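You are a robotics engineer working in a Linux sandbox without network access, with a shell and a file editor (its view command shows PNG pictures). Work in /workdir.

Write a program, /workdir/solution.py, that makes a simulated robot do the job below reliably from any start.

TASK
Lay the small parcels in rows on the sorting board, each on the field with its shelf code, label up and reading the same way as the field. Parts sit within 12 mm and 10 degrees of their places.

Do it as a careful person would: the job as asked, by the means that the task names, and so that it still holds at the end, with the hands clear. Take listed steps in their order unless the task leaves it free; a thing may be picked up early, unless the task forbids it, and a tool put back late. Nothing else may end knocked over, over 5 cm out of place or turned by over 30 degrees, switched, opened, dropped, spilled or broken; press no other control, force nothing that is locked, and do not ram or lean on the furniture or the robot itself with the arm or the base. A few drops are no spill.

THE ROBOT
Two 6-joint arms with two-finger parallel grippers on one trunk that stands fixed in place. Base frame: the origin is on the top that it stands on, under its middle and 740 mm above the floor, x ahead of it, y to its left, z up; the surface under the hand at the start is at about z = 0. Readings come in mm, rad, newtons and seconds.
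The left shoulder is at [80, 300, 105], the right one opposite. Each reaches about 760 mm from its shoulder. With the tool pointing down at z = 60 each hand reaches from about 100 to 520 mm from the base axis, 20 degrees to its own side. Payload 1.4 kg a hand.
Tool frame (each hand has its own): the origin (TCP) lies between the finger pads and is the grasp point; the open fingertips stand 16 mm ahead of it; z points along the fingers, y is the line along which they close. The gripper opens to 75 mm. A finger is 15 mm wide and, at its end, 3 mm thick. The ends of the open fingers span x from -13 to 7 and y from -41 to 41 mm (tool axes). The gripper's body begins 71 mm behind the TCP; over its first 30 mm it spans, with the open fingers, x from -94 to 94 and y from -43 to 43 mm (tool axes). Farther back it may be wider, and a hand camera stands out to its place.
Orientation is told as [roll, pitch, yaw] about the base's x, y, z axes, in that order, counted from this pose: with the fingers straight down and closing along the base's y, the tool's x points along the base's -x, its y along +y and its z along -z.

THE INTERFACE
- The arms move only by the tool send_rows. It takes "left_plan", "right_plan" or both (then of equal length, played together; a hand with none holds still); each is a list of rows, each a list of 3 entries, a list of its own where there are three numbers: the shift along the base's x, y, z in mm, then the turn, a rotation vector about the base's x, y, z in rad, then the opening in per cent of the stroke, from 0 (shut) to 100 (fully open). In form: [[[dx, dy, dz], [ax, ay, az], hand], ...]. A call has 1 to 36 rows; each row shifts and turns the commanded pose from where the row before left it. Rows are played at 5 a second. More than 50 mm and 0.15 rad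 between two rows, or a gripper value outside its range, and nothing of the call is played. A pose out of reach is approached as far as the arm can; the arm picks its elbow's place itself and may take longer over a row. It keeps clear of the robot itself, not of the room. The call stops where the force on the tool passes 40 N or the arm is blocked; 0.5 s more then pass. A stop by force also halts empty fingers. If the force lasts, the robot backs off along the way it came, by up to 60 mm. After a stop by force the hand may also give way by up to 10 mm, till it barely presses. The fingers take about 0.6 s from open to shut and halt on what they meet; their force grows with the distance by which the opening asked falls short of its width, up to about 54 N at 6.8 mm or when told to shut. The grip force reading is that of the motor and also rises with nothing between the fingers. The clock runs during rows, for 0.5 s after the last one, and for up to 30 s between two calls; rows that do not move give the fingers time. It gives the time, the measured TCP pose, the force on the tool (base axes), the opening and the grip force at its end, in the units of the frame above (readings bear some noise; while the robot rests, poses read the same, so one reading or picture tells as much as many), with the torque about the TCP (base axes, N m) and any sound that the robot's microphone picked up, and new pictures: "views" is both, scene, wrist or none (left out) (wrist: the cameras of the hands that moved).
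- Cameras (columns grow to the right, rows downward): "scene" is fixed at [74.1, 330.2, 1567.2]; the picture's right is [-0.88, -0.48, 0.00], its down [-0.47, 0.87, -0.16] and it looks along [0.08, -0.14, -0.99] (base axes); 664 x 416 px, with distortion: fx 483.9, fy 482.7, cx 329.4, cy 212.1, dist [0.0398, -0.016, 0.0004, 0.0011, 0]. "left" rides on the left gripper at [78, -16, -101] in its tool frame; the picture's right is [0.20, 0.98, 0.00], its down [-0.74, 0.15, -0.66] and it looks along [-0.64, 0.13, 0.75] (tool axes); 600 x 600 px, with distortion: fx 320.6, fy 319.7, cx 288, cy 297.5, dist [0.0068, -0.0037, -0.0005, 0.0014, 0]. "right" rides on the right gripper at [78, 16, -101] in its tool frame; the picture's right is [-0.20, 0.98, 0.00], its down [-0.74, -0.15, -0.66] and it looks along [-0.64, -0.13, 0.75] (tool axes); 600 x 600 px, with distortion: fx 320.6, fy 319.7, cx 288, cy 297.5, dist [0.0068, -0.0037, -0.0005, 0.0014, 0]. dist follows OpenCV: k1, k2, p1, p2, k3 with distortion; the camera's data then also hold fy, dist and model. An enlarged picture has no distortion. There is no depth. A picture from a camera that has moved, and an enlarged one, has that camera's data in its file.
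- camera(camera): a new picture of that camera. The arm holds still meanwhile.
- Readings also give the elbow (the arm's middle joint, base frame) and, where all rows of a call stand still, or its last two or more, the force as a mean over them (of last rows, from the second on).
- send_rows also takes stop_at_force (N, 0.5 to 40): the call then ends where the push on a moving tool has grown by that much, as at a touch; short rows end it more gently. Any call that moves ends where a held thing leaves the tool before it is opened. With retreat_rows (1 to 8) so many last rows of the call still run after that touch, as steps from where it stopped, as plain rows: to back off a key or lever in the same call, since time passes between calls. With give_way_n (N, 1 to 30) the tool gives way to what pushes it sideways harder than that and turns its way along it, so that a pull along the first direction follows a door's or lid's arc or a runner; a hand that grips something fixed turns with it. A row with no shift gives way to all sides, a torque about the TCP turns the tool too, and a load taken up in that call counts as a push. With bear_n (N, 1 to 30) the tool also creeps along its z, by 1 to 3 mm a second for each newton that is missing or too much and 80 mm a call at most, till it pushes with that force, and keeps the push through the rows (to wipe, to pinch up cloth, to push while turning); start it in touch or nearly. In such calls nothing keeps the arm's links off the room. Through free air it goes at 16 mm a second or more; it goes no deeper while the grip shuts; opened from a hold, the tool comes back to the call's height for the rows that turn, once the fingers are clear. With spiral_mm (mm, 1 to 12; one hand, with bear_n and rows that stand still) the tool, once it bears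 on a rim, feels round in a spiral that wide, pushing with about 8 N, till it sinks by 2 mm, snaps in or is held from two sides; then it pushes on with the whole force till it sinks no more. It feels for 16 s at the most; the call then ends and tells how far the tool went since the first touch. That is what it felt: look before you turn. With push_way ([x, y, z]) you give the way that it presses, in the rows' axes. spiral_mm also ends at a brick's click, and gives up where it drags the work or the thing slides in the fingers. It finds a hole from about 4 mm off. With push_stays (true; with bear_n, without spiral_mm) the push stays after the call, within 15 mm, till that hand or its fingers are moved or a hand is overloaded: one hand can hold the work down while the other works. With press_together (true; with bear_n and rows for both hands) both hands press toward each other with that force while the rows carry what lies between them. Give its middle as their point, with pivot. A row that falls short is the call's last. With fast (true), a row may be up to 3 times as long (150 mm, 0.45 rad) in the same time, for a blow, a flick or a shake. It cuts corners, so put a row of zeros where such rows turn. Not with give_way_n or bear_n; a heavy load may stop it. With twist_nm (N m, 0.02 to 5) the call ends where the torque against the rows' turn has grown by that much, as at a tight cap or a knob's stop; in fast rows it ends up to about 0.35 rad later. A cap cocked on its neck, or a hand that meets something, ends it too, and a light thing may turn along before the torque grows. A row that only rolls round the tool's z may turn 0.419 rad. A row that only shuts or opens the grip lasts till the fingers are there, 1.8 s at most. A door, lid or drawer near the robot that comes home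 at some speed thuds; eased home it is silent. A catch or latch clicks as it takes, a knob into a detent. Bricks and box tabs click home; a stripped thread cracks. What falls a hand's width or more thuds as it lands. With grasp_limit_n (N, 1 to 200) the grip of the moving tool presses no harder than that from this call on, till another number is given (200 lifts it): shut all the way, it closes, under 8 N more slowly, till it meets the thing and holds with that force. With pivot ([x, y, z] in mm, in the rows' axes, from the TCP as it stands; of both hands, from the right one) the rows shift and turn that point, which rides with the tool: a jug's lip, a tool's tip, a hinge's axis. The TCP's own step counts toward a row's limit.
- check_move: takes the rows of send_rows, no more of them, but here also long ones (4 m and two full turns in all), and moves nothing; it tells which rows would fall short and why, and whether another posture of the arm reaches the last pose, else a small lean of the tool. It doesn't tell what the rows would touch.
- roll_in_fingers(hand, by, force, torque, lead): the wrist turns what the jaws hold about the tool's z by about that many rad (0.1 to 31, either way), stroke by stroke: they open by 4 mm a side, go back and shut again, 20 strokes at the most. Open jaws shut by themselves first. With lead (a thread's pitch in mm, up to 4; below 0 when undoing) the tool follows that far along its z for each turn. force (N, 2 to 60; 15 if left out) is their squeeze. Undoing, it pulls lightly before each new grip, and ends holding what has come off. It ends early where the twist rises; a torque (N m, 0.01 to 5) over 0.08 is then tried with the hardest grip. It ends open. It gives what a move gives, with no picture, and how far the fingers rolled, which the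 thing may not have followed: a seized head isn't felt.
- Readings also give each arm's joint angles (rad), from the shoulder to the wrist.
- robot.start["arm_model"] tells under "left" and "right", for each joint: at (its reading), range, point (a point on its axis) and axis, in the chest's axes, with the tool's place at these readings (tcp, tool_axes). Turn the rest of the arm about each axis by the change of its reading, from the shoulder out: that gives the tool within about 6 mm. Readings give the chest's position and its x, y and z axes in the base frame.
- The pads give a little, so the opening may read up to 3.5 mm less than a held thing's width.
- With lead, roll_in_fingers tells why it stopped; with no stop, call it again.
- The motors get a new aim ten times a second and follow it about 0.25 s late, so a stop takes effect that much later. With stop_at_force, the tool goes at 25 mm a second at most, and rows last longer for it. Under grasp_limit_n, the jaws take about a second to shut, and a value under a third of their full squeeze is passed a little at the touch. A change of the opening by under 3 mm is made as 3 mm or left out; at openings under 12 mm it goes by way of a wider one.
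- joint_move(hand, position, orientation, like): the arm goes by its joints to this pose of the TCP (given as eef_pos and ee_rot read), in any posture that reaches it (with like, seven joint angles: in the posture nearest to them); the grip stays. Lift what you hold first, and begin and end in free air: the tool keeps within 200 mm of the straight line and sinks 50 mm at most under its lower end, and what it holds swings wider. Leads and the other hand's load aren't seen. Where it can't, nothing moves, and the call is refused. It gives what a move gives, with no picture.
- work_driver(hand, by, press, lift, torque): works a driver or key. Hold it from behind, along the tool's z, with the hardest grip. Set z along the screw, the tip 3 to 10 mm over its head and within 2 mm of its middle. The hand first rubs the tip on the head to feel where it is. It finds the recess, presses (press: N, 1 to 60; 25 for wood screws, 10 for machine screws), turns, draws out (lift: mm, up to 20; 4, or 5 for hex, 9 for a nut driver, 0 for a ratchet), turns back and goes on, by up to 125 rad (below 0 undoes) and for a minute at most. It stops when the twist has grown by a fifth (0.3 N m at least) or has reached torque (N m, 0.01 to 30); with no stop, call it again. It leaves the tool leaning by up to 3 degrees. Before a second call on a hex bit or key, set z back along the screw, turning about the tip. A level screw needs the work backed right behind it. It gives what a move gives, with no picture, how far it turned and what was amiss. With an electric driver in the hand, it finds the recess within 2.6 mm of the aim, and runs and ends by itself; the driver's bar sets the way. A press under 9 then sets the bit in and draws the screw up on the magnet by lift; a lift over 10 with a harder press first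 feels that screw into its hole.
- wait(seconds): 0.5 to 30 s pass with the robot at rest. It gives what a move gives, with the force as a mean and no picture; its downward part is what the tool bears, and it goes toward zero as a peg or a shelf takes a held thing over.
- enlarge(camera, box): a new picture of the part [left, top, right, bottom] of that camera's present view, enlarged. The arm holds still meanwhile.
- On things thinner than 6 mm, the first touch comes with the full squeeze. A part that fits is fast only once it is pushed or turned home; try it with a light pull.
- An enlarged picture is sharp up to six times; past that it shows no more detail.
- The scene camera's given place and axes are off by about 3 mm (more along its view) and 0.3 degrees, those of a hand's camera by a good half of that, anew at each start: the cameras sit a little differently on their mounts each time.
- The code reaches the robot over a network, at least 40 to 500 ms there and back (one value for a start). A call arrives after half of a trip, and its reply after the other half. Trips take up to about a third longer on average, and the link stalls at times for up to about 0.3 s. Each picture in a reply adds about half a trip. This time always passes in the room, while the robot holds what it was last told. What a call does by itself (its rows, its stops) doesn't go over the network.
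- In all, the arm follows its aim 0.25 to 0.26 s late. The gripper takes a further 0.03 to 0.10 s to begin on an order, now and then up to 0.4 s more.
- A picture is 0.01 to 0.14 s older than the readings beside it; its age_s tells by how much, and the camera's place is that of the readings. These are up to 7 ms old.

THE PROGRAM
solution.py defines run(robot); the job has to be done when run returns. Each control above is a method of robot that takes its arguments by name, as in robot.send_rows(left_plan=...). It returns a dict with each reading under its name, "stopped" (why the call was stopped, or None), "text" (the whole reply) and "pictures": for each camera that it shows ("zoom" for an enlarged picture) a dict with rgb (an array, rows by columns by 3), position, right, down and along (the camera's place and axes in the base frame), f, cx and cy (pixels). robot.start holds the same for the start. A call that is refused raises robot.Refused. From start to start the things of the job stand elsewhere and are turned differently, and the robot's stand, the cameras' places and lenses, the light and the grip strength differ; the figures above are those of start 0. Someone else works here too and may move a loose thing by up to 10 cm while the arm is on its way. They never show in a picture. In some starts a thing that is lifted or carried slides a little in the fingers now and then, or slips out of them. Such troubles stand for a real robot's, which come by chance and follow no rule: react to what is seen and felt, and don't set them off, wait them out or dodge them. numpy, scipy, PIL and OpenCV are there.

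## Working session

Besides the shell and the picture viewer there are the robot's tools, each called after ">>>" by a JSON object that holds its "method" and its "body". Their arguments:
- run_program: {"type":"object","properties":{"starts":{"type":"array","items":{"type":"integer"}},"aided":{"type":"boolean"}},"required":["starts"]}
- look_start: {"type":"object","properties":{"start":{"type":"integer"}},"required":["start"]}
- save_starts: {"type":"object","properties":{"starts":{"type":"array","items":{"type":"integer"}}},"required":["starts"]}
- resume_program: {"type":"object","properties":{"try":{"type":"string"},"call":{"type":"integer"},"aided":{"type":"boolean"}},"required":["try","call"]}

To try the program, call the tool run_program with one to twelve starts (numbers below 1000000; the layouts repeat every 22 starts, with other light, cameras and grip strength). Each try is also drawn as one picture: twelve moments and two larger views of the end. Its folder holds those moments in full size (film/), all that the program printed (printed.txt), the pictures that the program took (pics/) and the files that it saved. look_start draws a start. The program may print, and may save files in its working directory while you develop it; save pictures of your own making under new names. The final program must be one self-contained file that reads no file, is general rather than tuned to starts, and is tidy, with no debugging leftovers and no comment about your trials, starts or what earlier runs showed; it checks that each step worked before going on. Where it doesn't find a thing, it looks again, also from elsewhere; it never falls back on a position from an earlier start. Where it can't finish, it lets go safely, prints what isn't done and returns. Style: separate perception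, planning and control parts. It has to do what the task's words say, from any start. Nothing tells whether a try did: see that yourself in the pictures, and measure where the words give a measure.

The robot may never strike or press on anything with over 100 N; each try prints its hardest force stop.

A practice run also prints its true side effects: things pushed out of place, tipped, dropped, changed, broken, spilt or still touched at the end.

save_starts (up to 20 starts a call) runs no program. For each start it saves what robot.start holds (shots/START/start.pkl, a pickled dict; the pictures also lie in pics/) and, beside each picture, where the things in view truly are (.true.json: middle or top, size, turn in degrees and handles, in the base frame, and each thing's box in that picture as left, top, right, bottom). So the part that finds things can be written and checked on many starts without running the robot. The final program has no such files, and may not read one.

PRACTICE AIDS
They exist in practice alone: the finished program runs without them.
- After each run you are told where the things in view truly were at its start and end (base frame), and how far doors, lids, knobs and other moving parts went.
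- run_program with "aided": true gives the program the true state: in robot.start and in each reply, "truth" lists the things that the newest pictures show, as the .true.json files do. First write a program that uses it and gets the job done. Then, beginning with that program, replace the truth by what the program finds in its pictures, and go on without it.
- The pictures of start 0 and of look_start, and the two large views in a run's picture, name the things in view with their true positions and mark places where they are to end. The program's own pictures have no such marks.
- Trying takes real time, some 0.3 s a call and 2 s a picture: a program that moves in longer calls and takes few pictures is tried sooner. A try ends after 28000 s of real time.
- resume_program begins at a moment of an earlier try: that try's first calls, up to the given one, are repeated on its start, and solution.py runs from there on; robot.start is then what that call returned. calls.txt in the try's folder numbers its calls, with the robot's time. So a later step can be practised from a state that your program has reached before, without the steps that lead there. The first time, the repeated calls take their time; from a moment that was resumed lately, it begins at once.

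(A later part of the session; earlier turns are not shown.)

View /workdir/tmp/a.png

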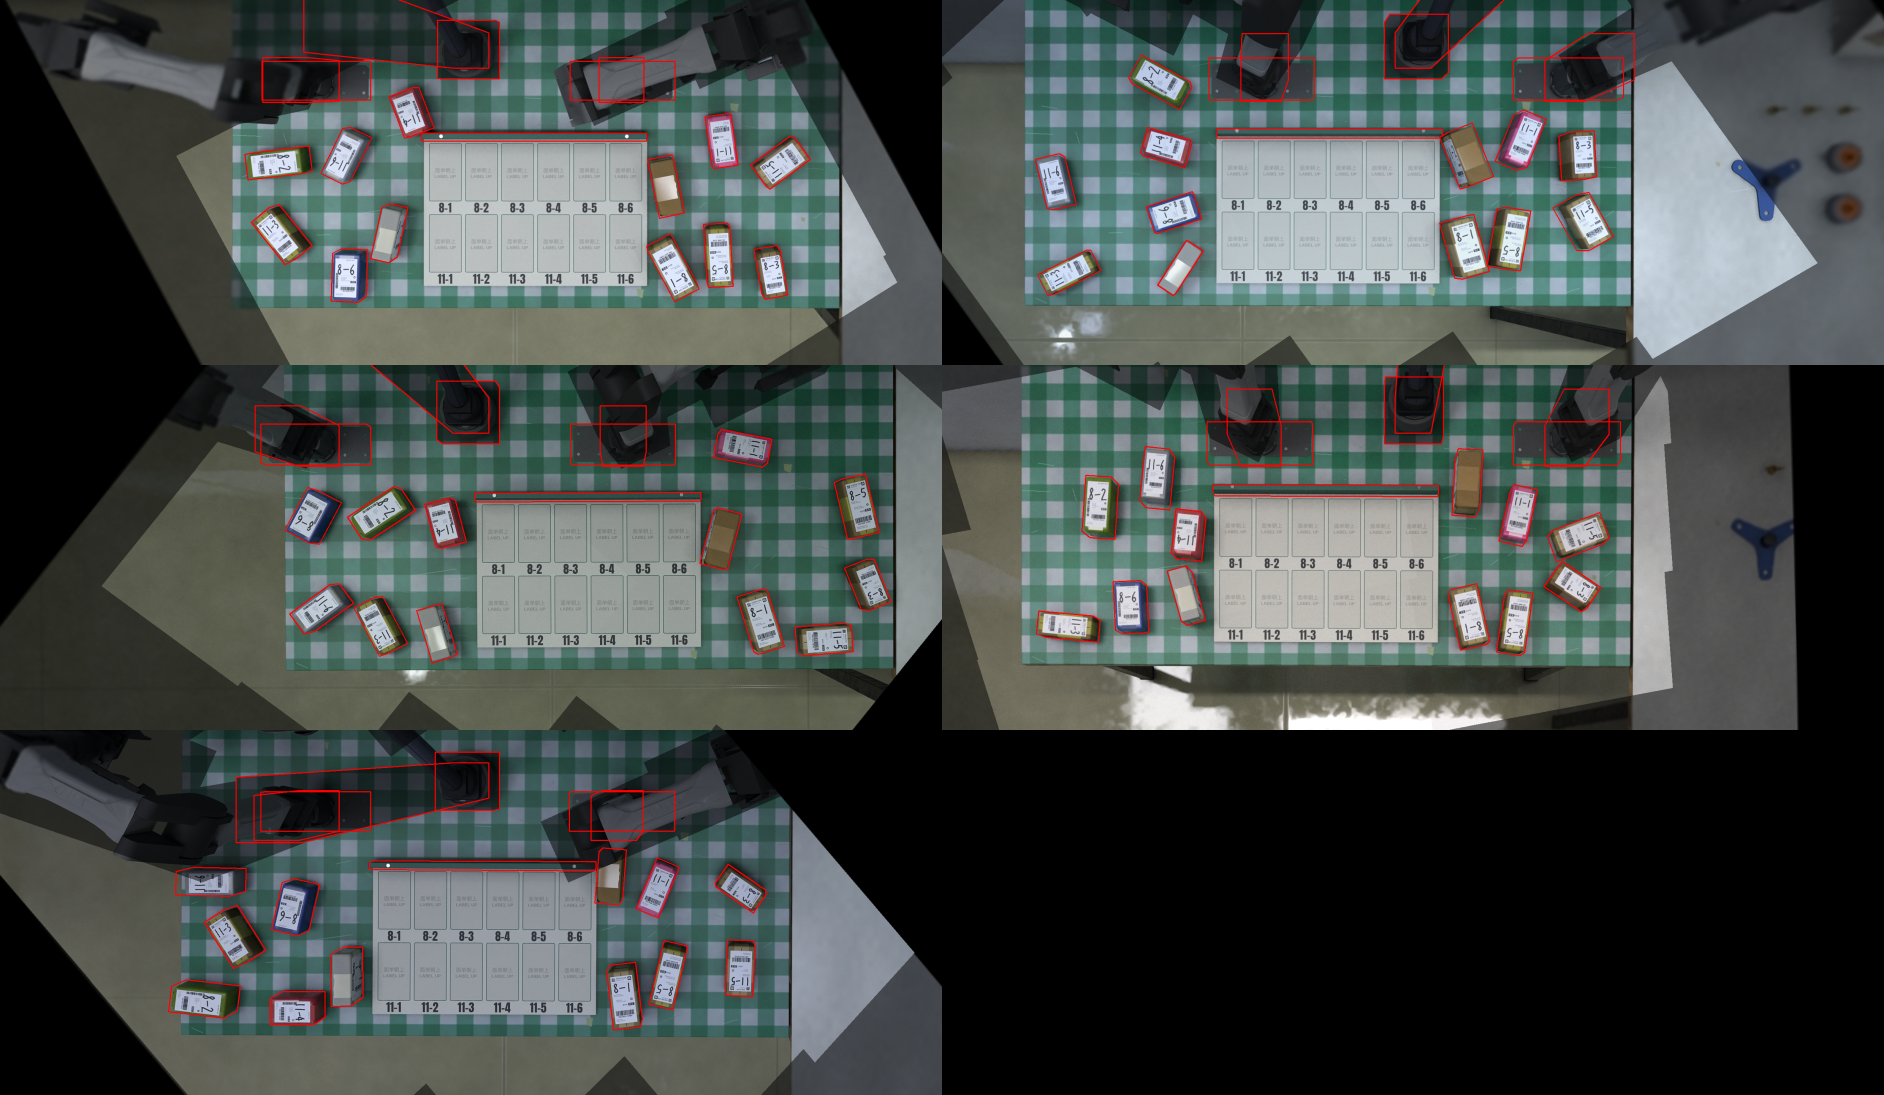

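```bash
cd /workdir; ls; wc -l src/*.py dev/*; cat src/00_geometry.py src/05_robot.py
```

```text
dev
pics
runs
shots
solution.py
src
start0
tmp
   115 src/00_geometry.py
   131 src/05_robot.py
   274 src/10_views.py
   181 src/20_table.py
   136 src/25_reading.py
    94 src/30_labels.py
   126 src/35_outlines.py
   173 src/40_scene.py
   224 src/50_planning.py
    91 src/60_control.py
   209 src/70_job.py
     4 dev/build.sh
    75 dev/debug.py
     6 dev/ed.py
    15 dev/exp1.py
    54 dev/exp2.py
    76 dev/kin0.py
    14 dev/load.py
    16 dev/mont.py
    28 dev/rep.py
    41 dev/t_box.py
    31 dev/t_cal.py
    29 dev/t_loc.py
    22 dev/t_plan.py
    41 dev/t_plan2.py
    24 dev/v0.py
  2230 total
"""Sorts small parcels onto the coded fields of a board, label up and reading like the field.

Parts: geometry, perception (pictures to places), planning (places to moves), control (moves to
rows) and the job that ties them together. Lengths are in mm, angles in rad, poses 4 x 4 matrices.
The frame of anything printed has x to the reader's right, y up the page and z out of the print.
"""
import itertools
from dataclasses import dataclass, field, replace
from functools import cached_property

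import cv2
import numpy as np
from scipy.optimize import linear_sum_assignment, minimize
from scipy.spatial.transform import Rotation

# ======================================================================================
# Geometry
# ======================================================================================

SIDES = ("left", "right")
DOWN = np.diag([-1.0, 1.0, -1.0, 1.0])


def shift(x=0.0, y=0.0, z=0.0):
    pose = np.eye(4)
    pose[:3, 3] = x, y, z
    return pose


def turn(axis, angle):
    i, j = {"x": (1, 2), "y": (2, 0), "z": (0, 1)}[axis]
    pose = np.eye(4)
    pose[i, i] = pose[j, j] = np.cos(angle)
    pose[j, i] = np.sin(angle)
    pose[i, j] = -pose[j, i]
    return pose


def level(x, y, z, yaw):
    return shift(x, y, z) @ turn("z", yaw)


def inverse(pose):
    out = np.eye(4)
    out[:3, :3] = pose[:3, :3].T
    out[:3, 3] = -pose[:3, :3].T @ pose[:3, 3]
    return out


def apply(pose, points):
    return np.asarray(points) @ pose[:3, :3].T + pose[:3, 3]


def from_step(step):
    """Pose of a six-vector: a shift followed by a rotation vector."""
    pose = shift(*step[:3])
    pose[:3, :3] = Rotation.from_rotvec(step[3:]).as_matrix()
    return pose


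def to_step(pose):
    return np.r_[pose[:3, 3], Rotation.from_matrix(pose[:3, :3]).as_rotvec()]


def difference(start, goal):
    """Shift and rotation vector, both in base axes, that lead from one pose to another."""
    rotation = Rotation.from_matrix(goal[:3, :3] @ start[:3, :3].T).as_rotvec()
    return np.r_[goal[:3, 3] - start[:3, 3], rotation]


def moved(pose, step):
    out = pose.copy()
    out[:3, 3] += step[:3]
    out[:3, :3] = Rotation.from_rotvec(step[3:]).as_matrix() @ pose[:3, :3]
    return out


def gap(a, b):
    """Distance and angle between two poses."""
    step = difference(a, b)
    return np.linalg.norm(step[:3]), np.linalg.norm(step[3:])


def yaw_of(pose):
    return np.arctan2(pose[1, 0] - pose[0, 1], pose[0, 0] + pose[1, 1])


def tilt_of(pose):
    return np.arccos(np.clip(pose[2, 2], -1, 1))


def wrap(angle, period=2 * np.pi):
    return (angle + period / 2) % period - period / 2


CORNERS = np.array(list(itertools.product((-0.5, 0.5), (-0.5, 0.5), (-1.0, 0.0))))


@dataclass(eq=False)
class Box:
    """A cuboid, given by the pose of the middle of its top and its size along that pose's axes."""
    pose: np.ndarray
    size: np.ndarray

    def corners(self, margin=0.0):
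        return apply(self.pose @ shift(z=margin), CORNERS * (self.size + 2 * margin))

    def distance(self, points):
        """Signed distance of points from the surface."""
        local = apply(inverse(self.pose), points)
        local[..., 2] += self.size[2] / 2
        excess = np.abs(local) - self.size / 2
        return np.linalg.norm(np.maximum(excess, 0), axis=-1) + np.minimum(excess.max(-1), 0)


# ======================================================================================
# Geometry: the robot
# ======================================================================================

UPPER_ARM, FOREARM, WRIST_LINK, SHOULDER_OFFSET, ELBOW_BEND = 264.1, 252.2, 73.9, 20.0, 0.2399
WRIST_TO_TOOL = shift(44.0, 0.0, 166.4)
MOUNTS = {"left": np.array([60.0, 300.0, 105.0]), "right": np.array([60.0, -300.0, 105.0])}
MIRROR = {"left": 1.0, "right": -1.0}
# Joints: swing, shoulder, elbow, wrist pitch, wrist lean and tool roll.
JOINT_LOW = np.array([-2.58, -1.53, ELBOW_BEND + 0.2, -1.535, -1.535, -2.059])
JOINT_HIGH = np.array([2.58, 2.05, 3.05, 1.535, 1.535, 2.059])
STROKE, TIP = 75.0, 16.0
# A finger's sections: the distance from its end, its span along the tool's x and its thickness.
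FINGER = np.array([(0, -13, 7, 3), (15, -25, 7, 5), (30, -37, 8, 8), (45, -49, 8, 12), (62, -62, 8, 25), (82, -78, 8, 27)], float)
TRUNK = [Box(level(0, 0, 40, 0), np.array([112.0, 112.0, 40.0])), Box(level(0, 0, 700, 0), np.array([70.0, 70.0, 700.0]))]
FOOTINGS = [Box(level(*mount[:2], height, 0), np.array([*size, height])) for mount in MOUNTS.values()
            for size, height in (((76.0, 204.0), 22.0), ((80.0, 80.0), 150.0))]


def link_frames(side, joints):
    """Poses of shoulder, elbow, wrist, hand and tool."""
    swing, shoulder, elbow, pitch, lean, roll = joints
    frames = [shift(*MOUNTS[side]) @ turn("z", swing) @ shift(x=SHOULDER_OFFSET) @ turn("y", shoulder)]
    frames.append(frames[-1] @ shift(z=UPPER_ARM) @ turn("y", elbow - ELBOW_BEND))
    frames.append(frames[-1] @ shift(z=FOREARM) @ turn("y", pitch + ELBOW_BEND))
    frames.append(frames[-1] @ shift(z=WRIST_LINK) @ turn("y", -np.pi) @ turn("x", lean) @ turn("z", roll) @ DOWN)
    return frames + [frames[-1] @ WRIST_TO_TOOL]


def forward(side, joints):
    return link_frames(side, joints)[-1]


def joints_for(side, poses):
    """Joint angles for one or many tool poses; where the arm is too short, it is stretched out."""
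    hand = poses @ inverse(WRIST_TO_TOOL) @ DOWN
    x, y, z = np.moveaxis(hand[..., :3, 3] - MOUNTS[side], -1, 0)
    swing = np.arctan2(y, x)
    cos, sin = np.cos(swing)[..., None], np.sin(swing)[..., None]
    outward, across = cos * hand[..., 0, :3] + sin * hand[..., 1, :3], cos * hand[..., 1, :3] - sin * hand[..., 0, :3]
    pitch = np.pi + np.arctan2(outward[..., 2], hand[..., 2, 2])
    r, z = np.hypot(x, y) - SHOULDER_OFFSET - WRIST_LINK * np.sin(pitch), z - WRIST_LINK * np.cos(pitch)
    fold = (r * r + z * z - UPPER_ARM ** 2 - FOREARM ** 2) / (2 * UPPER_ARM * FOREARM)
    fold = np.arccos(np.clip(fold, -1, 1))
    shoulder = np.arctan2(r, z) - np.arctan2(FOREARM * np.sin(fold), UPPER_ARM + FOREARM * np.cos(fold))
    elbow = fold + ELBOW_BEND
    return np.stack([swing, shoulder, elbow, pitch - shoulder - elbow, -np.arcsin(np.clip(across[..., 2], -1, 1)),
                     np.arctan2(across[..., 0], across[..., 1])], -1)


def joint_room(joints):
    """How far the joints are from their nearest limit."""
    return np.minimum(joints - JOINT_LOW, JOINT_HIGH - joints).min(-1)


def finger_points(opening):
    """Points on each finger, in the tool's frame."""
    finger = np.array([(x, opening / 2 + y, TIP - back) for back, low, high, thickness in FINGER
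                       for x in np.linspace(low, high, 2 + int((high - low) // 22)) for y in (0.0, thickness)])
    return finger, finger * (1, -1, 1)


def hand_points(side, opening):
    """Points on fingers, body and camera, in the tool's frame."""
    body = list(itertools.product(np.linspace(-94, 6, 5), np.linspace(-43, 43, 4), (-71, -110, -160)))
    camera = np.array(list(itertools.product((-20, 20), repeat=3))) + (78, -16 * MIRROR[side], -104)
    return np.vstack([*finger_points(opening), body, camera, [(45, -10 * MIRROR[side], -100)]])


def arm_boxes(side, joints):
    """Boxes that enclose an arm."""
    shoulder, elbow, wrist, _, tool = link_frames(side, joints)
    links = ((shoulder, UPPER_ARM), (elbow, FOREARM), (wrist, WRIST_LINK))
    return [Box(frame @ shift(z=length + 42), np.array([100.0, 96.0, length + 84])) for frame, length in links] + [
        Box(tool @ shift(z=TIP), np.array([200.0, 130.0, 200.0]))]


class Calibration:
    """Learns from located pictures where an arm's tool truly is for a pose that its motors read."""

    # Likely sizes of the errors: the base's pose, each joint's zero, three sags and the tool's place.
    SPREAD = np.array([6.0, 6.0, 3.0, 0.006, 0.006, 0.008] + [0.035] * 6 + [0.02] * 3 + [1.5] * 3)
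    NOISE = np.array([1.2, 1.2, 1.2, 0.007, 0.007, 0.007])

    def __init__(self, side):
        self.side, self.samples = side, []
        self.errors, self.rest = np.zeros(len(self.SPREAD)), np.zeros(6)

    @staticmethod
    def _offsets(joints, errors):
        """What the joints are off by: a fixed part, and the sag under the weight that each one bears."""
        levers = np.sin(np.cumsum(joints[..., 1:4], -1) - (0, ELBOW_BEND, 0)) * (0.9, 0.85, 0.5)
        offsets = np.broadcast_to(errors[6:12], joints.shape).copy()
        offsets[..., 1:4] += errors[12:15] * np.cumsum(levers[..., ::-1], -1)[..., ::-1]
        return offsets

    def _model(self, joints, errors):
        return from_step(errors[:6]) @ forward(self.side, joints + self._offsets(joints, errors)) @ shift(*errors[15:])

    def learn(self, read, true):
        joints = joints_for(self.side, read)
        self.samples = self.samples[-19:] + [(joints, true)]

        def misses(errors):
            return np.concatenate([difference(self._model(q, errors), pose) / self.NOISE for q, pose in self.samples])

        miss = misses(self.errors)
        slopes = np.transpose([(miss - misses(self.errors + 0.1 * step)) / 0.1 for step in np.diag(self.SPREAD)])
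        scaled, trust = np.zeros(len(self.SPREAD)), np.ones(len(miss))
        for _ in range(4):
            weighted = slopes.T * trust
            scaled = np.linalg.solve(weighted @ slopes + np.eye(len(scaled)), weighted @ miss - self.errors / self.SPREAD)
            trust = 1 / (1 + ((miss - slopes @ scaled) / 3) ** 2)
        self.errors = self.errors + scaled * self.SPREAD
        self.rest = difference(self._model(joints, self.errors), true)

    def true(self, read):
        if not self.samples:
            return read
        nearness = np.exp(-np.sum(np.square(np.divide(gap(read, self.samples[-1][1]), (200.0, 0.8)))))
        return moved(self._model(joints_for(self.side, read), self.errors), nearness * self.rest)

    def joints(self, poses):
        """About what the joints must read for one or many true poses."""
        joints = joints_for(self.side, inverse(from_step(self.errors[:6])) @ poses @ shift(*-self.errors[15:]))
        return joints - self._offsets(joints, self.errors)

    def read(self, true):
        """The pose to ask of the motors for a true pose."""
        read = forward(self.side, self.joints(true))
        return moved(read, difference(self.true(read), true))
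```

```bash
cd /workdir; cat src/10_views.py src/20_table.py
```

```text
# ======================================================================================
# Perception: views and planar alignment
# ======================================================================================

def blur(image, sigma):
    return cv2.GaussianBlur(image.astype(np.float32), (0, 0), sigma)


def masked_blur(image, weight, sigma):
    weight = weight.astype(np.float32)
    if image.ndim == 3:
        return blur(image * weight[..., None], sigma) / (blur(weight, sigma)[..., None] + 1e-6)
    return blur(image * weight, sigma) / (blur(weight, sigma) + 1e-6)


def disc(radius):
    size = 2 * int(round(radius)) + 1
    return cv2.getStructuringElement(cv2.MORPH_ELLIPSE, (size, size))


def morph(mask, operation, radius):
    return cv2.morphologyEx(mask.astype(np.uint8), operation, disc(radius)) > 0


def log_colour(rgb):
    return np.log(rgb.astype(np.float32) + 6.0)


def fill_hull(image, pixels, value):
    hull = cv2.convexHull(np.clip(pixels, -2e4, 2e4).astype(np.float32))
    cv2.fillConvexPoly(image, np.round(hull).astype(np.int32), value)


@dataclass(eq=False)
class Sheet:
    """A pixel grid laid on a plane, centred on the origin of the plane's frame."""
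    pose: np.ndarray
    shape: tuple
    pitch: float

    @classmethod
    def covering(cls, pose, width, height, pitch):
        return cls(pose, (int(round(height / pitch)), int(round(width / pitch))), pitch)

    def local(self, pixels=None):
        if pixels is None:
            pixels = np.stack(np.meshgrid(np.arange(self.shape[1]), np.arange(self.shape[0])), -1)
        pixels = np.asarray(pixels, np.float32)
        x = (pixels[..., 0] - (self.shape[1] - 1) / 2) * self.pitch
        y = ((self.shape[0] - 1) / 2 - pixels[..., 1]) * self.pitch
        return np.stack([x, y, np.zeros_like(x)], -1)

    def points(self, pixels=None):
        return apply(self.pose, self.local(pixels))

    def pixels(self, points):
        local = apply(inverse(self.pose), points) / self.pitch
        return np.stack([local[..., 0] + (self.shape[1] - 1) / 2,
                         (self.shape[0] - 1) / 2 - local[..., 1]], -1)

    def sample(self, image, points):
        where = self.pixels(points).astype(np.float32)
        return cv2.remap(image, where[..., 0], where[..., 1], cv2.INTER_LINEAR)

    def frame_of(self, rectangle):
        """Pose and size of an OpenCV rotated rectangle, with y along its longer side."""
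        centre, size, angle = rectangle
        yaw = -np.radians(angle) + (np.pi / 2 if size[0] > size[1] else 0.0)
        return self.pose @ level(*self.local(centre), yaw), np.sort(size) * self.pitch


class View:
    """A picture without lens distortion, with its camera's pose and a mask of the usable pixels."""

    def __init__(self, rgb, pose, matrix, usable=None):
        self.rgb, self.pose, self.matrix = rgb, pose, matrix
        self.usable = np.ones(rgb.shape[:2], np.uint8) if usable is None else usable

    @classmethod
    def of(cls, picture):
        left, _, right = np.linalg.svd(np.array([picture["right"], picture["down"], picture["along"]]).T)
        pose = shift(*picture["position"])
        pose[:3, :3] = left @ right
        matrix = np.array([[picture["f"], 0, picture["cx"]],
                           [0, picture.get("fy", picture["f"]), picture["cy"]], [0, 0, 1]], float)
        rgb = np.ascontiguousarray(picture["rgb"])
        usable = np.zeros(rgb.shape[:2], np.uint8)
        usable[2:-2, 2:-2] = 1
        if picture.get("dist") is not None:
            lens = np.array(picture["dist"], float)
            rgb, usable = cv2.undistort(rgb, matrix, lens), cv2.undistort(usable, matrix, lens)
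        return cls(rgb, pose, matrix, usable)

    @classmethod
    def from_hand(cls, picture, read, tool, opening):
        """A hand camera's view, moved with the tool from its read pose to a better one, less the gripper."""
        view = cls.of(picture)
        view.pose = tool @ inverse(read) @ view.pose
        view.usable[int(view.project(apply(tool, (10, 0, -66)))[1]):] = 0
        for finger in finger_points(opening):
            fill_hull(view.usable, view.project(apply(tool, finger)), 0)
        view.usable = cv2.erode(view.usable, disc(6))
        return view

    @property
    def eye(self):
        return self.pose[:3, 3]

    @cached_property
    def shade(self):
        return log_colour(blur(self.rgb[..., :2].mean(-1), 0.8))

    def project(self, points):
        rays = apply(inverse(self.pose), points) @ self.matrix.T
        return rays[..., :2] / np.maximum(rays[..., 2:], 1.0)

    def on_plane(self, pixels, height):
        """The points at that height which show at these pixels."""
        pixels = np.asarray(pixels, float)
        rays = np.concatenate([pixels, np.ones_like(pixels[..., :1])], -1)
        rays = rays @ np.linalg.inv(self.matrix).T @ self.pose[:3, :3].T
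        return self.eye + rays * (height - self.eye[2]) / np.minimum(rays[..., 2:], -1e-3)

    def sample(self, points, image=None, usable=None):
        where = np.clip(self.project(points), -10, 2e4).astype(np.float32)
        image = self.rgb if image is None else image
        usable = self.usable if usable is None else usable
        return (cv2.remap(image, where[..., 0], where[..., 1], cv2.INTER_LINEAR, borderMode=cv2.BORDER_REPLICATE),
                cv2.remap(usable, where[..., 0], where[..., 1], cv2.INTER_NEAREST) > 0)

    def coarseness(self, pose, points):
        """Most mm a pixel with which points of a frame's plane, given in that frame, are seen."""
        eye = apply(inverse(pose), self.eye)
        depth = apply(inverse(self.pose) @ pose, points)[..., 2]
        slant = np.linalg.norm(points - eye, axis=-1) / max(eye[2], 1e-3)
        return np.where(depth > 0, depth * slant / self.matrix[0, 0], np.inf)

    def without(self, boxes, margin):
        """The usable mask, less what these boxes cover."""
        usable = self.usable.copy()
        for box in boxes:
            corners = box.corners(margin)
            if apply(inverse(self.pose), corners)[:, 2].max() > 10:
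                fill_hull(usable, self.project(corners), 0)
        return usable


def overhead_view(overview, tiles, sheet):
    """Joins enlarged tiles of one camera to a single view straight down whose pixels are the sheet's."""
    points = sheet.points().astype(np.float32)
    coarse, seen = overview.sample(points)
    rgb, sharp = coarse.copy(), np.zeros(sheet.shape, np.uint8)
    for tile in tiles:
        height, width = tile.rgb.shape[:2]
        outline = sheet.pixels(tile.on_plane([[0, 0], [width, 0], [0, height], [width, height]], 0.0))
        low = np.maximum(outline.min(0), 0).astype(int)
        high = np.minimum(outline.max(0), sheet.shape[::-1]).astype(int)
        if np.any(high - low < 8):
            continue
        window = np.s_[low[1]:high[1], low[0]:high[0]]
        fine, inside = tile.sample(points[window])
        both = inside & seen[window]
        if both.any():
            gain = coarse[window][both].mean(0) / np.maximum(fine[both].mean(0), 1.0)
            rgb[window][inside] = np.clip(fine[inside] * gain, 0, 255)
            sharp[window][inside] = 1
    pose = sheet.pose @ turn("x", np.pi)
    pose[:3, 3] = overview.eye
    focal, (cx, cy) = overview.eye[2] / sheet.pitch, sheet.pixels(overview.eye)
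    return View(rgb, pose, np.array([[focal, 0, cx], [0, focal, cy], [0, 0, 1]]), sharp)


def tile_boxes(view, points, pitch):
    """Boxes to enlarge so that the points are seen at about this many mm a pixel."""
    height, width = view.rgb.shape[:2]
    pixels = view.project(points)
    pixels = pixels[np.all((pixels >= 0) & (pixels < (width, height)), 1)]
    size = np.array([width, height]) / np.clip(view.eye[2] / view.matrix[0, 0] / pitch, 1.0, 6.0)
    boxes = []

    def spans(values, length):
        count = int(np.ptp(values) // (length - 6)) + 1
        edges = np.linspace(values.min(), values.max(), count + 1)
        return zip(edges[:-1], edges[1:])

    for top, bottom in spans(pixels[:, 1], size[1]) if len(pixels) else ():
        band = pixels[(pixels[:, 1] >= top - 3) & (pixels[:, 1] <= bottom + 3), 0]
        for left, right in spans(band, size[0]) if len(band) else ():
            corner = np.clip((np.array([left + right, top + bottom]) - size) / 2, 0, (width, height) - size)
            boxes.append([float(v) for v in (*corner, *(corner + size))])
    return boxes


def contrast(image, mask, sigma):
    """Detail of about the given scale, freed from shading and exposure."""
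    detail = masked_blur(image, mask, sigma) - masked_blur(image, mask, 3.5 * sigma)
    return detail / np.sqrt(masked_blur(detail * detail, mask, 5 * sigma) + 0.02 ** 2) * mask


@dataclass(eq=False)
class Fit:
    """Where a pattern was found, how much of it agreed, the area in view and the doubt left in the pose."""
    pose: np.ndarray
    agreement: float = 0.0
    area: float = 0.0
    doubt: np.ndarray = None


@dataclass(eq=False)
class Pattern:
    """Log brightness of a nearly flat surface on a grid centred on its own frame."""
    shade: np.ndarray
    mask: np.ndarray
    pitch: float
    relief: object = 0.0

    @cached_property
    def points(self):
        points = Sheet(None, self.shade.shape, self.pitch).local()
        points[..., 2] = self.relief
        return points

    @property
    def area(self):
        return self.mask.sum() * self.pitch ** 2

    def search(self, view, usable, pose, reach):
        """The pose, shifted in its plane by up to the reach, at which the view is most like the pattern."""
        margin = int(reach / self.pitch)
        sheet = Sheet(pose, tuple(n + 2 * margin for n in self.shade.shape), self.pitch)
        seen, mask = view.sample(sheet.points(), view.shade, usable)
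        mask &= view.coarseness(pose, sheet.local()) < 3 * self.pitch
        likeness = cv2.matchTemplate(contrast(seen, mask, 3), contrast(self.shade, self.mask, 3), cv2.TM_CCORR)
        row, column = np.unravel_index(likeness.argmax(), likeness.shape)
        return pose @ shift((column - margin) * self.pitch, (margin - row) * self.pitch) if likeness.any() else pose

    def fit(self, view, usable, pose, spread, scales):
        """Moves the pose, whose six parts are known to the given spread, until the view shows the pattern there."""
        prior, stiffness = pose, np.diag(1.0 / np.square(spread))
        sharp = self.mask & (view.coarseness(pose, self.points) < 2.2 * self.pitch)
        for sigma in scales:
            for _ in range(6):
                seen, mask = view.sample(apply(pose, self.points), view.shade, usable)
                mask &= sharp
                if mask.sum() < 400:
                    return Fit(prior)
                information, pull, agreement = self._equations(
                    contrast(self.shade, mask, sigma), contrast(seen, mask, sigma), mask, sigma,
                    apply(inverse(pose), view.eye))
                step = np.linalg.solve(information + stiffness, pull + stiffness @ to_step(inverse(pose) @ prior))
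                pose = pose @ from_step(step)
                if np.abs(step * [1, 1, 1, 100, 100, 100]).max() < 0.06 * sigma * self.pitch:
                    break
        doubt = np.sqrt(np.diag(np.linalg.inv(information + stiffness)))
        return Fit(pose, agreement, mask.sum() * self.pitch ** 2, doubt)

    def _equations(self, model, seen, mask, sigma, eye):
        window = 4 * sigma
        energy = blur(model * model + seen * seen, window) / 2 + 0.02
        likeness = blur(model * seen, window) / energy
        inner = morph(mask, cv2.MORPH_ERODE, max(1.0, sigma))
        strength = (model * model)[inner]
        agreement = float((strength * np.clip(likeness[inner], 0, 1)).sum() / (strength.sum() + 1e-6))
        rows, columns = np.gradient((model + seen) / 2, self.pitch)
        weight = (np.clip(likeness + 0.15, 0, 1) ** 3 * inner)[::2, ::2]
        used = weight > 0.01
        gx, gy, error, points = (a[::2, ::2][used] for a in (columns, -rows, model - seen, self.points))
        gz = (gx * (points[:, 0] - eye[0]) + gy * (points[:, 1] - eye[1])) / eye[2]
        slope = np.stack([gx, gy, gz], 1)
        jacobian = np.hstack([slope, np.cross(points, slope)])
        weighted = jacobian * (weight[used] / (2.0 * sigma * sigma))[:, None]
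        return weighted.T @ jacobian, weighted.T @ error, agreement


# ======================================================================================
# Perception: cloth and board
# ======================================================================================

TABLE_FRAME = level(260.0, 0.0, 0.0, np.pi / 2)
SURVEY_SHEET = Sheet.covering(TABLE_FRAME, 1860, 720, 0.75)
MAP_SHEET = Sheet.covering(TABLE_FRAME, 1860, 720, 1.5)
BOARD_TOP = 3.0
RAIL_SIZE = (14.0, 22.0)


def cloth_mask(colour, pitch):
    """Where the cloth's green checks lie."""
    green = blur(colour[..., 1] - np.maximum(colour[..., 0], colour[..., 2] - 0.1), 2.0 / pitch)
    return morph(green > 0.45 * np.percentile(green, 88), cv2.MORPH_OPEN, 5 / pitch)


def cloth_points(view):
    """Points spread over where the cloth seems to lie within the arms' reach."""
    sheet = Sheet.covering(shift(x=-10) @ TABLE_FRAME, 1800, 540, 5.0)
    rgb, seen = view.sample(sheet.points())
    mask = morph(cloth_mask(log_colour(rgb), sheet.pitch) & seen, cv2.MORPH_CLOSE, 5)
    mask = morph(mask, cv2.MORPH_OPEN, 4)
    if mask.any():
        mask = mask.astype(np.uint8)
        fill_hull(mask, np.argwhere(mask)[:, ::-1], 1)
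    return sheet.points()[morph(mask, cv2.MORPH_DILATE, 5)]


def repeat_pattern(colour, weight):
    """Continues a cloth's repeating pattern over the whole image from the pixels with weight."""
    green = (colour[..., 1] - colour[..., 0])[::2, ::2]
    green = (green - masked_blur(green, weight[::2, ::2], 20)) * weight[::2, ::2]
    spectrum = np.abs(np.fft.fft2(green, (1024, 2048)))
    waves = np.stack(np.meshgrid(np.fft.fftfreq(1024), np.fft.fftfreq(2048), indexing="ij"), -1)
    spectrum[np.linalg.norm(waves, axis=-1) < 0.015] = 0
    grid = np.stack(np.meshgrid(*map(np.arange, colour.shape[:2]), indexing="ij"), -1) / 2.0
    u, v = (grid / grid.max((0, 1)) * 2 - 1).transpose(2, 0, 1)
    terms = np.stack([np.ones_like(u), u, v, u * u, u * v, v * v], -1).astype(np.float32)
    bins, cell = 48, 0
    for _ in range(2):
        wave = waves[np.unravel_index(spectrum.argmax(), spectrum.shape)]
        spectrum[np.abs(waves @ wave) > 0.5 * np.linalg.norm(waves, axis=-1) * np.linalg.norm(wave)] = 0
        phase = 2 * np.pi * grid @ wave
        for _ in range(3):
            beat = green * np.exp(-1j * phase[::2, ::2])
            beat = (blur(beat.real, 22) + 1j * blur(beat.imag, 22))[::5, ::5].ravel()
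            trust = np.abs(beat) ** 3
            mean = np.angle((beat * trust).sum())
            rest = np.angle(beat * np.exp(-1j * mean))
            design = terms[::10, ::10].reshape(-1, 6) * trust[:, None]
            phase = phase + mean + terms @ np.linalg.lstsq(design, rest * trust, rcond=None)[0]
        cell = cell * bins + np.floor(phase / (2 * np.pi) * bins).astype(int) % bins
    trust = weight.astype(np.float32)
    for _ in range(4):
        total = np.bincount(cell.ravel(), trust.ravel(), bins * bins) + 1e-6
        tile = np.stack([np.bincount(cell.ravel(), (colour[..., c] * trust).ravel(), bins * bins) / total
                         for c in range(3)], -1)
        model = tile[cell].astype(np.float32)
        trust = weight / (1 + (np.linalg.norm(hue(colour) - hue(model), axis=-1) / 0.08) ** 4)
    return model


def hue(colour):
    """Two colour axes that shade doesn't change: greenness, and blueness apart from it."""
    green = colour[..., 1] - colour[..., 0]
    return np.stack([green, 2.0 * (colour[..., 2] - colour[..., 0] - 0.7 * green)], -1)


@dataclass(eq=False)
class Board:
    plate: Box
    rail: Box
    fields: dict


def find_fields(view):
    """Poses and sizes of the outlined, empty fields."""
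    sheet = Sheet(shift(z=BOARD_TOP) @ SURVEY_SHEET.pose, SURVEY_SHEET.shape, SURVEY_SHEET.pitch)
    rgb, seen = view.sample(sheet.points().astype(np.float32))
    colour = log_colour(blur(rgb, 0.6))
    line = cv2.morphologyEx(colour[..., 0], cv2.MORPH_BLACKHAT, disc(4)) > 0.11
    pale = ~morph(line, cv2.MORPH_DILATE, 1) & ~cloth_mask(colour, sheet.pitch) & seen
    found = []
    for contour in cv2.findContours(pale.astype(np.uint8), cv2.RETR_LIST, cv2.CHAIN_APPROX_SIMPLE)[0]:
        rectangle = cv2.minAreaRect(contour)
        pose, size = sheet.frame_of(rectangle)
        if 55 < size[0] < 100 and 100 < size[1] < 150 and cv2.contourArea(contour) > 0.94 * np.prod(rectangle[1]):
            found.append((pose, size + 3.0))
    if found:
        usual = np.median([size for _, size in found], 0)
        found = [(pose, size) for pose, size in found if np.abs(size - usual).max() < 3]
    return found


def find_board(view):
    """The board with the pose of each field under its code, or None unless every field reads."""
    found = find_fields(view)
    if len(found) < 4:
        return None
    centres = np.array([pose[:3, 3] for pose, _ in found])
    size = np.median([size for _, size in found], 0)
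    yaw = np.angle(sum(np.exp(2j * yaw_of(pose)) for pose, _ in found)) / 2
    best, best_score = None, 0.0
    for heading in (yaw, yaw + np.pi):
        local = apply(turn("z", -heading), centres)[:, :2]
        index = np.zeros_like(local)
        for axis in range(2):
            apart = np.abs(local[:, None, axis] - local[None, :, axis])
            near = apart[(apart > 0.9 * size[axis]) & (apart < 1.6 * size[axis])]
            if len(near):
                index[:, axis] = np.round((local[:, axis] - local[:, axis].min()) / np.median(near))
        lattice = np.linalg.lstsq(np.c_[index, np.ones(len(index))], centres, rcond=None)[0]
        heading = np.arctan2(lattice[0, 1], lattice[0, 0])
        columns, rows = index.max(0).astype(int) + 1
        fields, score = {}, 0.0
        for row in range(rows):
            poses = [level(*(np.array([column, row, 1]) @ lattice), heading) for column in range(columns)]
            codes, merit = read_row(view, [pose @ shift(y=-size[1] / 2 - 13) for pose in poses])
            fields.update(zip(codes, poses))
            score += merit
        if len(fields) == rows * columns and score > best_score:
            span = np.linalg.norm(lattice[:2], axis=1) * (columns - 1, rows - 1) + size + (20, 35)
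            middle = level(*(np.array([(columns - 1) / 2, (rows - 1) / 2, 1]) @ lattice), heading) @ shift(y=-9)
            rail = middle @ shift(y=span[1] / 2 + RAIL_SIZE[0] / 2 - 2, z=RAIL_SIZE[1] - BOARD_TOP)
            best = Board(Box(middle, np.r_[span, BOARD_TOP]), Box(rail, np.r_[span[0], RAIL_SIZE]), fields)
            best_score = score
    return best


class Ground:
    """How the bare table and the empty board look from above; the hand cameras are located on it."""

    def __init__(self, view, board, hidden):
        self.board, sheet = board, MAP_SHEET
        points = sheet.points().astype(np.float32)
        on_board = board.plate.distance(points) < 0.5
        points[on_board, 2] = BOARD_TOP
        rgb, seen = view.sample(points, blur(view.rgb, 0.8), view.without(hidden + [board.rail], 6))
        colour = log_colour(rgb)
        cloth = morph(cloth_mask(colour, sheet.pitch), cv2.MORPH_CLOSE, 14) & seen & ~on_board
        model = repeat_pattern(colour, cloth)
        green, checks = (contrast(hue(c)[..., 0], seen & ~on_board, 4) for c in (colour, model))
        alike = (blur(green * checks, 10) > 0.5) & cloth
        self.table = self._extent(morph(alike, cv2.MORPH_OPEN, 8) | on_board, hue(colour)[..., 0] - hue(model)[..., 0])
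        bare = seen & ~on_board & (np.linalg.norm(hue(colour) - hue(model), axis=-1) < 0.2) & alike
        model += masked_blur(colour - model, bare, 40)
        self.colour = np.where(on_board[..., None], colour, model)
        self.height = points[..., 2].copy()
        self.known = (self.table.distance(sheet.points()) < 0.01) & (seen | ~on_board)
        self.known &= board.rail.distance(sheet.points() + (0, 0, 1)) > 3

    @staticmethod
    def _extent(mask, excess_green):
        mask = morph(mask, cv2.MORPH_DILATE, 8) & (np.abs(blur(excess_green, 1)) < 0.15) | mask
        pose, size = MAP_SHEET.frame_of(cv2.minAreaRect(np.argwhere(morph(mask, cv2.MORPH_OPEN, 6))[:, ::-1]))
        return Box(pose, np.r_[size, 40.0])

    def height_at(self, point):
        return BOARD_TOP if self.board.plate.distance(np.r_[point[:2], BOARD_TOP]) < 0.5 else 0.0

    def pattern(self, centre, radius=220):
        """The part of the map around a point, and its pose."""
        reach = int(radius / MAP_SHEET.pitch)
        middle = np.clip(MAP_SHEET.pixels(centre)[::-1], 0, np.array(MAP_SHEET.shape) - 1).astype(int)
        rows, columns = (np.arange(max(m - reach, 0), min(m + reach, n)) for m, n in zip(middle, MAP_SHEET.shape))
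        window = np.ix_(rows, columns)
        pattern = Pattern(self.colour[window][..., :2].mean(-1), self.known[window], MAP_SHEET.pitch, self.height[window])
        return pattern, MAP_SHEET.pose @ shift(*MAP_SHEET.local((columns.mean(), rows.mean())))

    def locate(self, view, usable):
        """The correction to a hand camera's pose that makes its view agree with the map, or None."""
        ahead = view.pose[:2, 2] / max(np.linalg.norm(view.pose[:2, 2]), 0.5)
        pattern, pose = self.pattern(np.r_[view.eye[:2] + 110 * ahead, 0.0])
        for reach in (0, 27):
            start = pattern.search(view, usable, pose, reach) if reach else pose
            fit = pattern.fit(view, usable, start, (20, 20, 10, 0.08, 0.08, 0.08), (5, 3, 1.5))
            distance, angle = gap(pose, fit.pose)
            if fit.agreement > 0.66 and np.all(fit.doubt < (1, 1, 1.5, 0.015, 0.015, 0.01)) and distance < 32 and angle < 0.16:
                return pose @ inverse(fit.pose)
        return None
```

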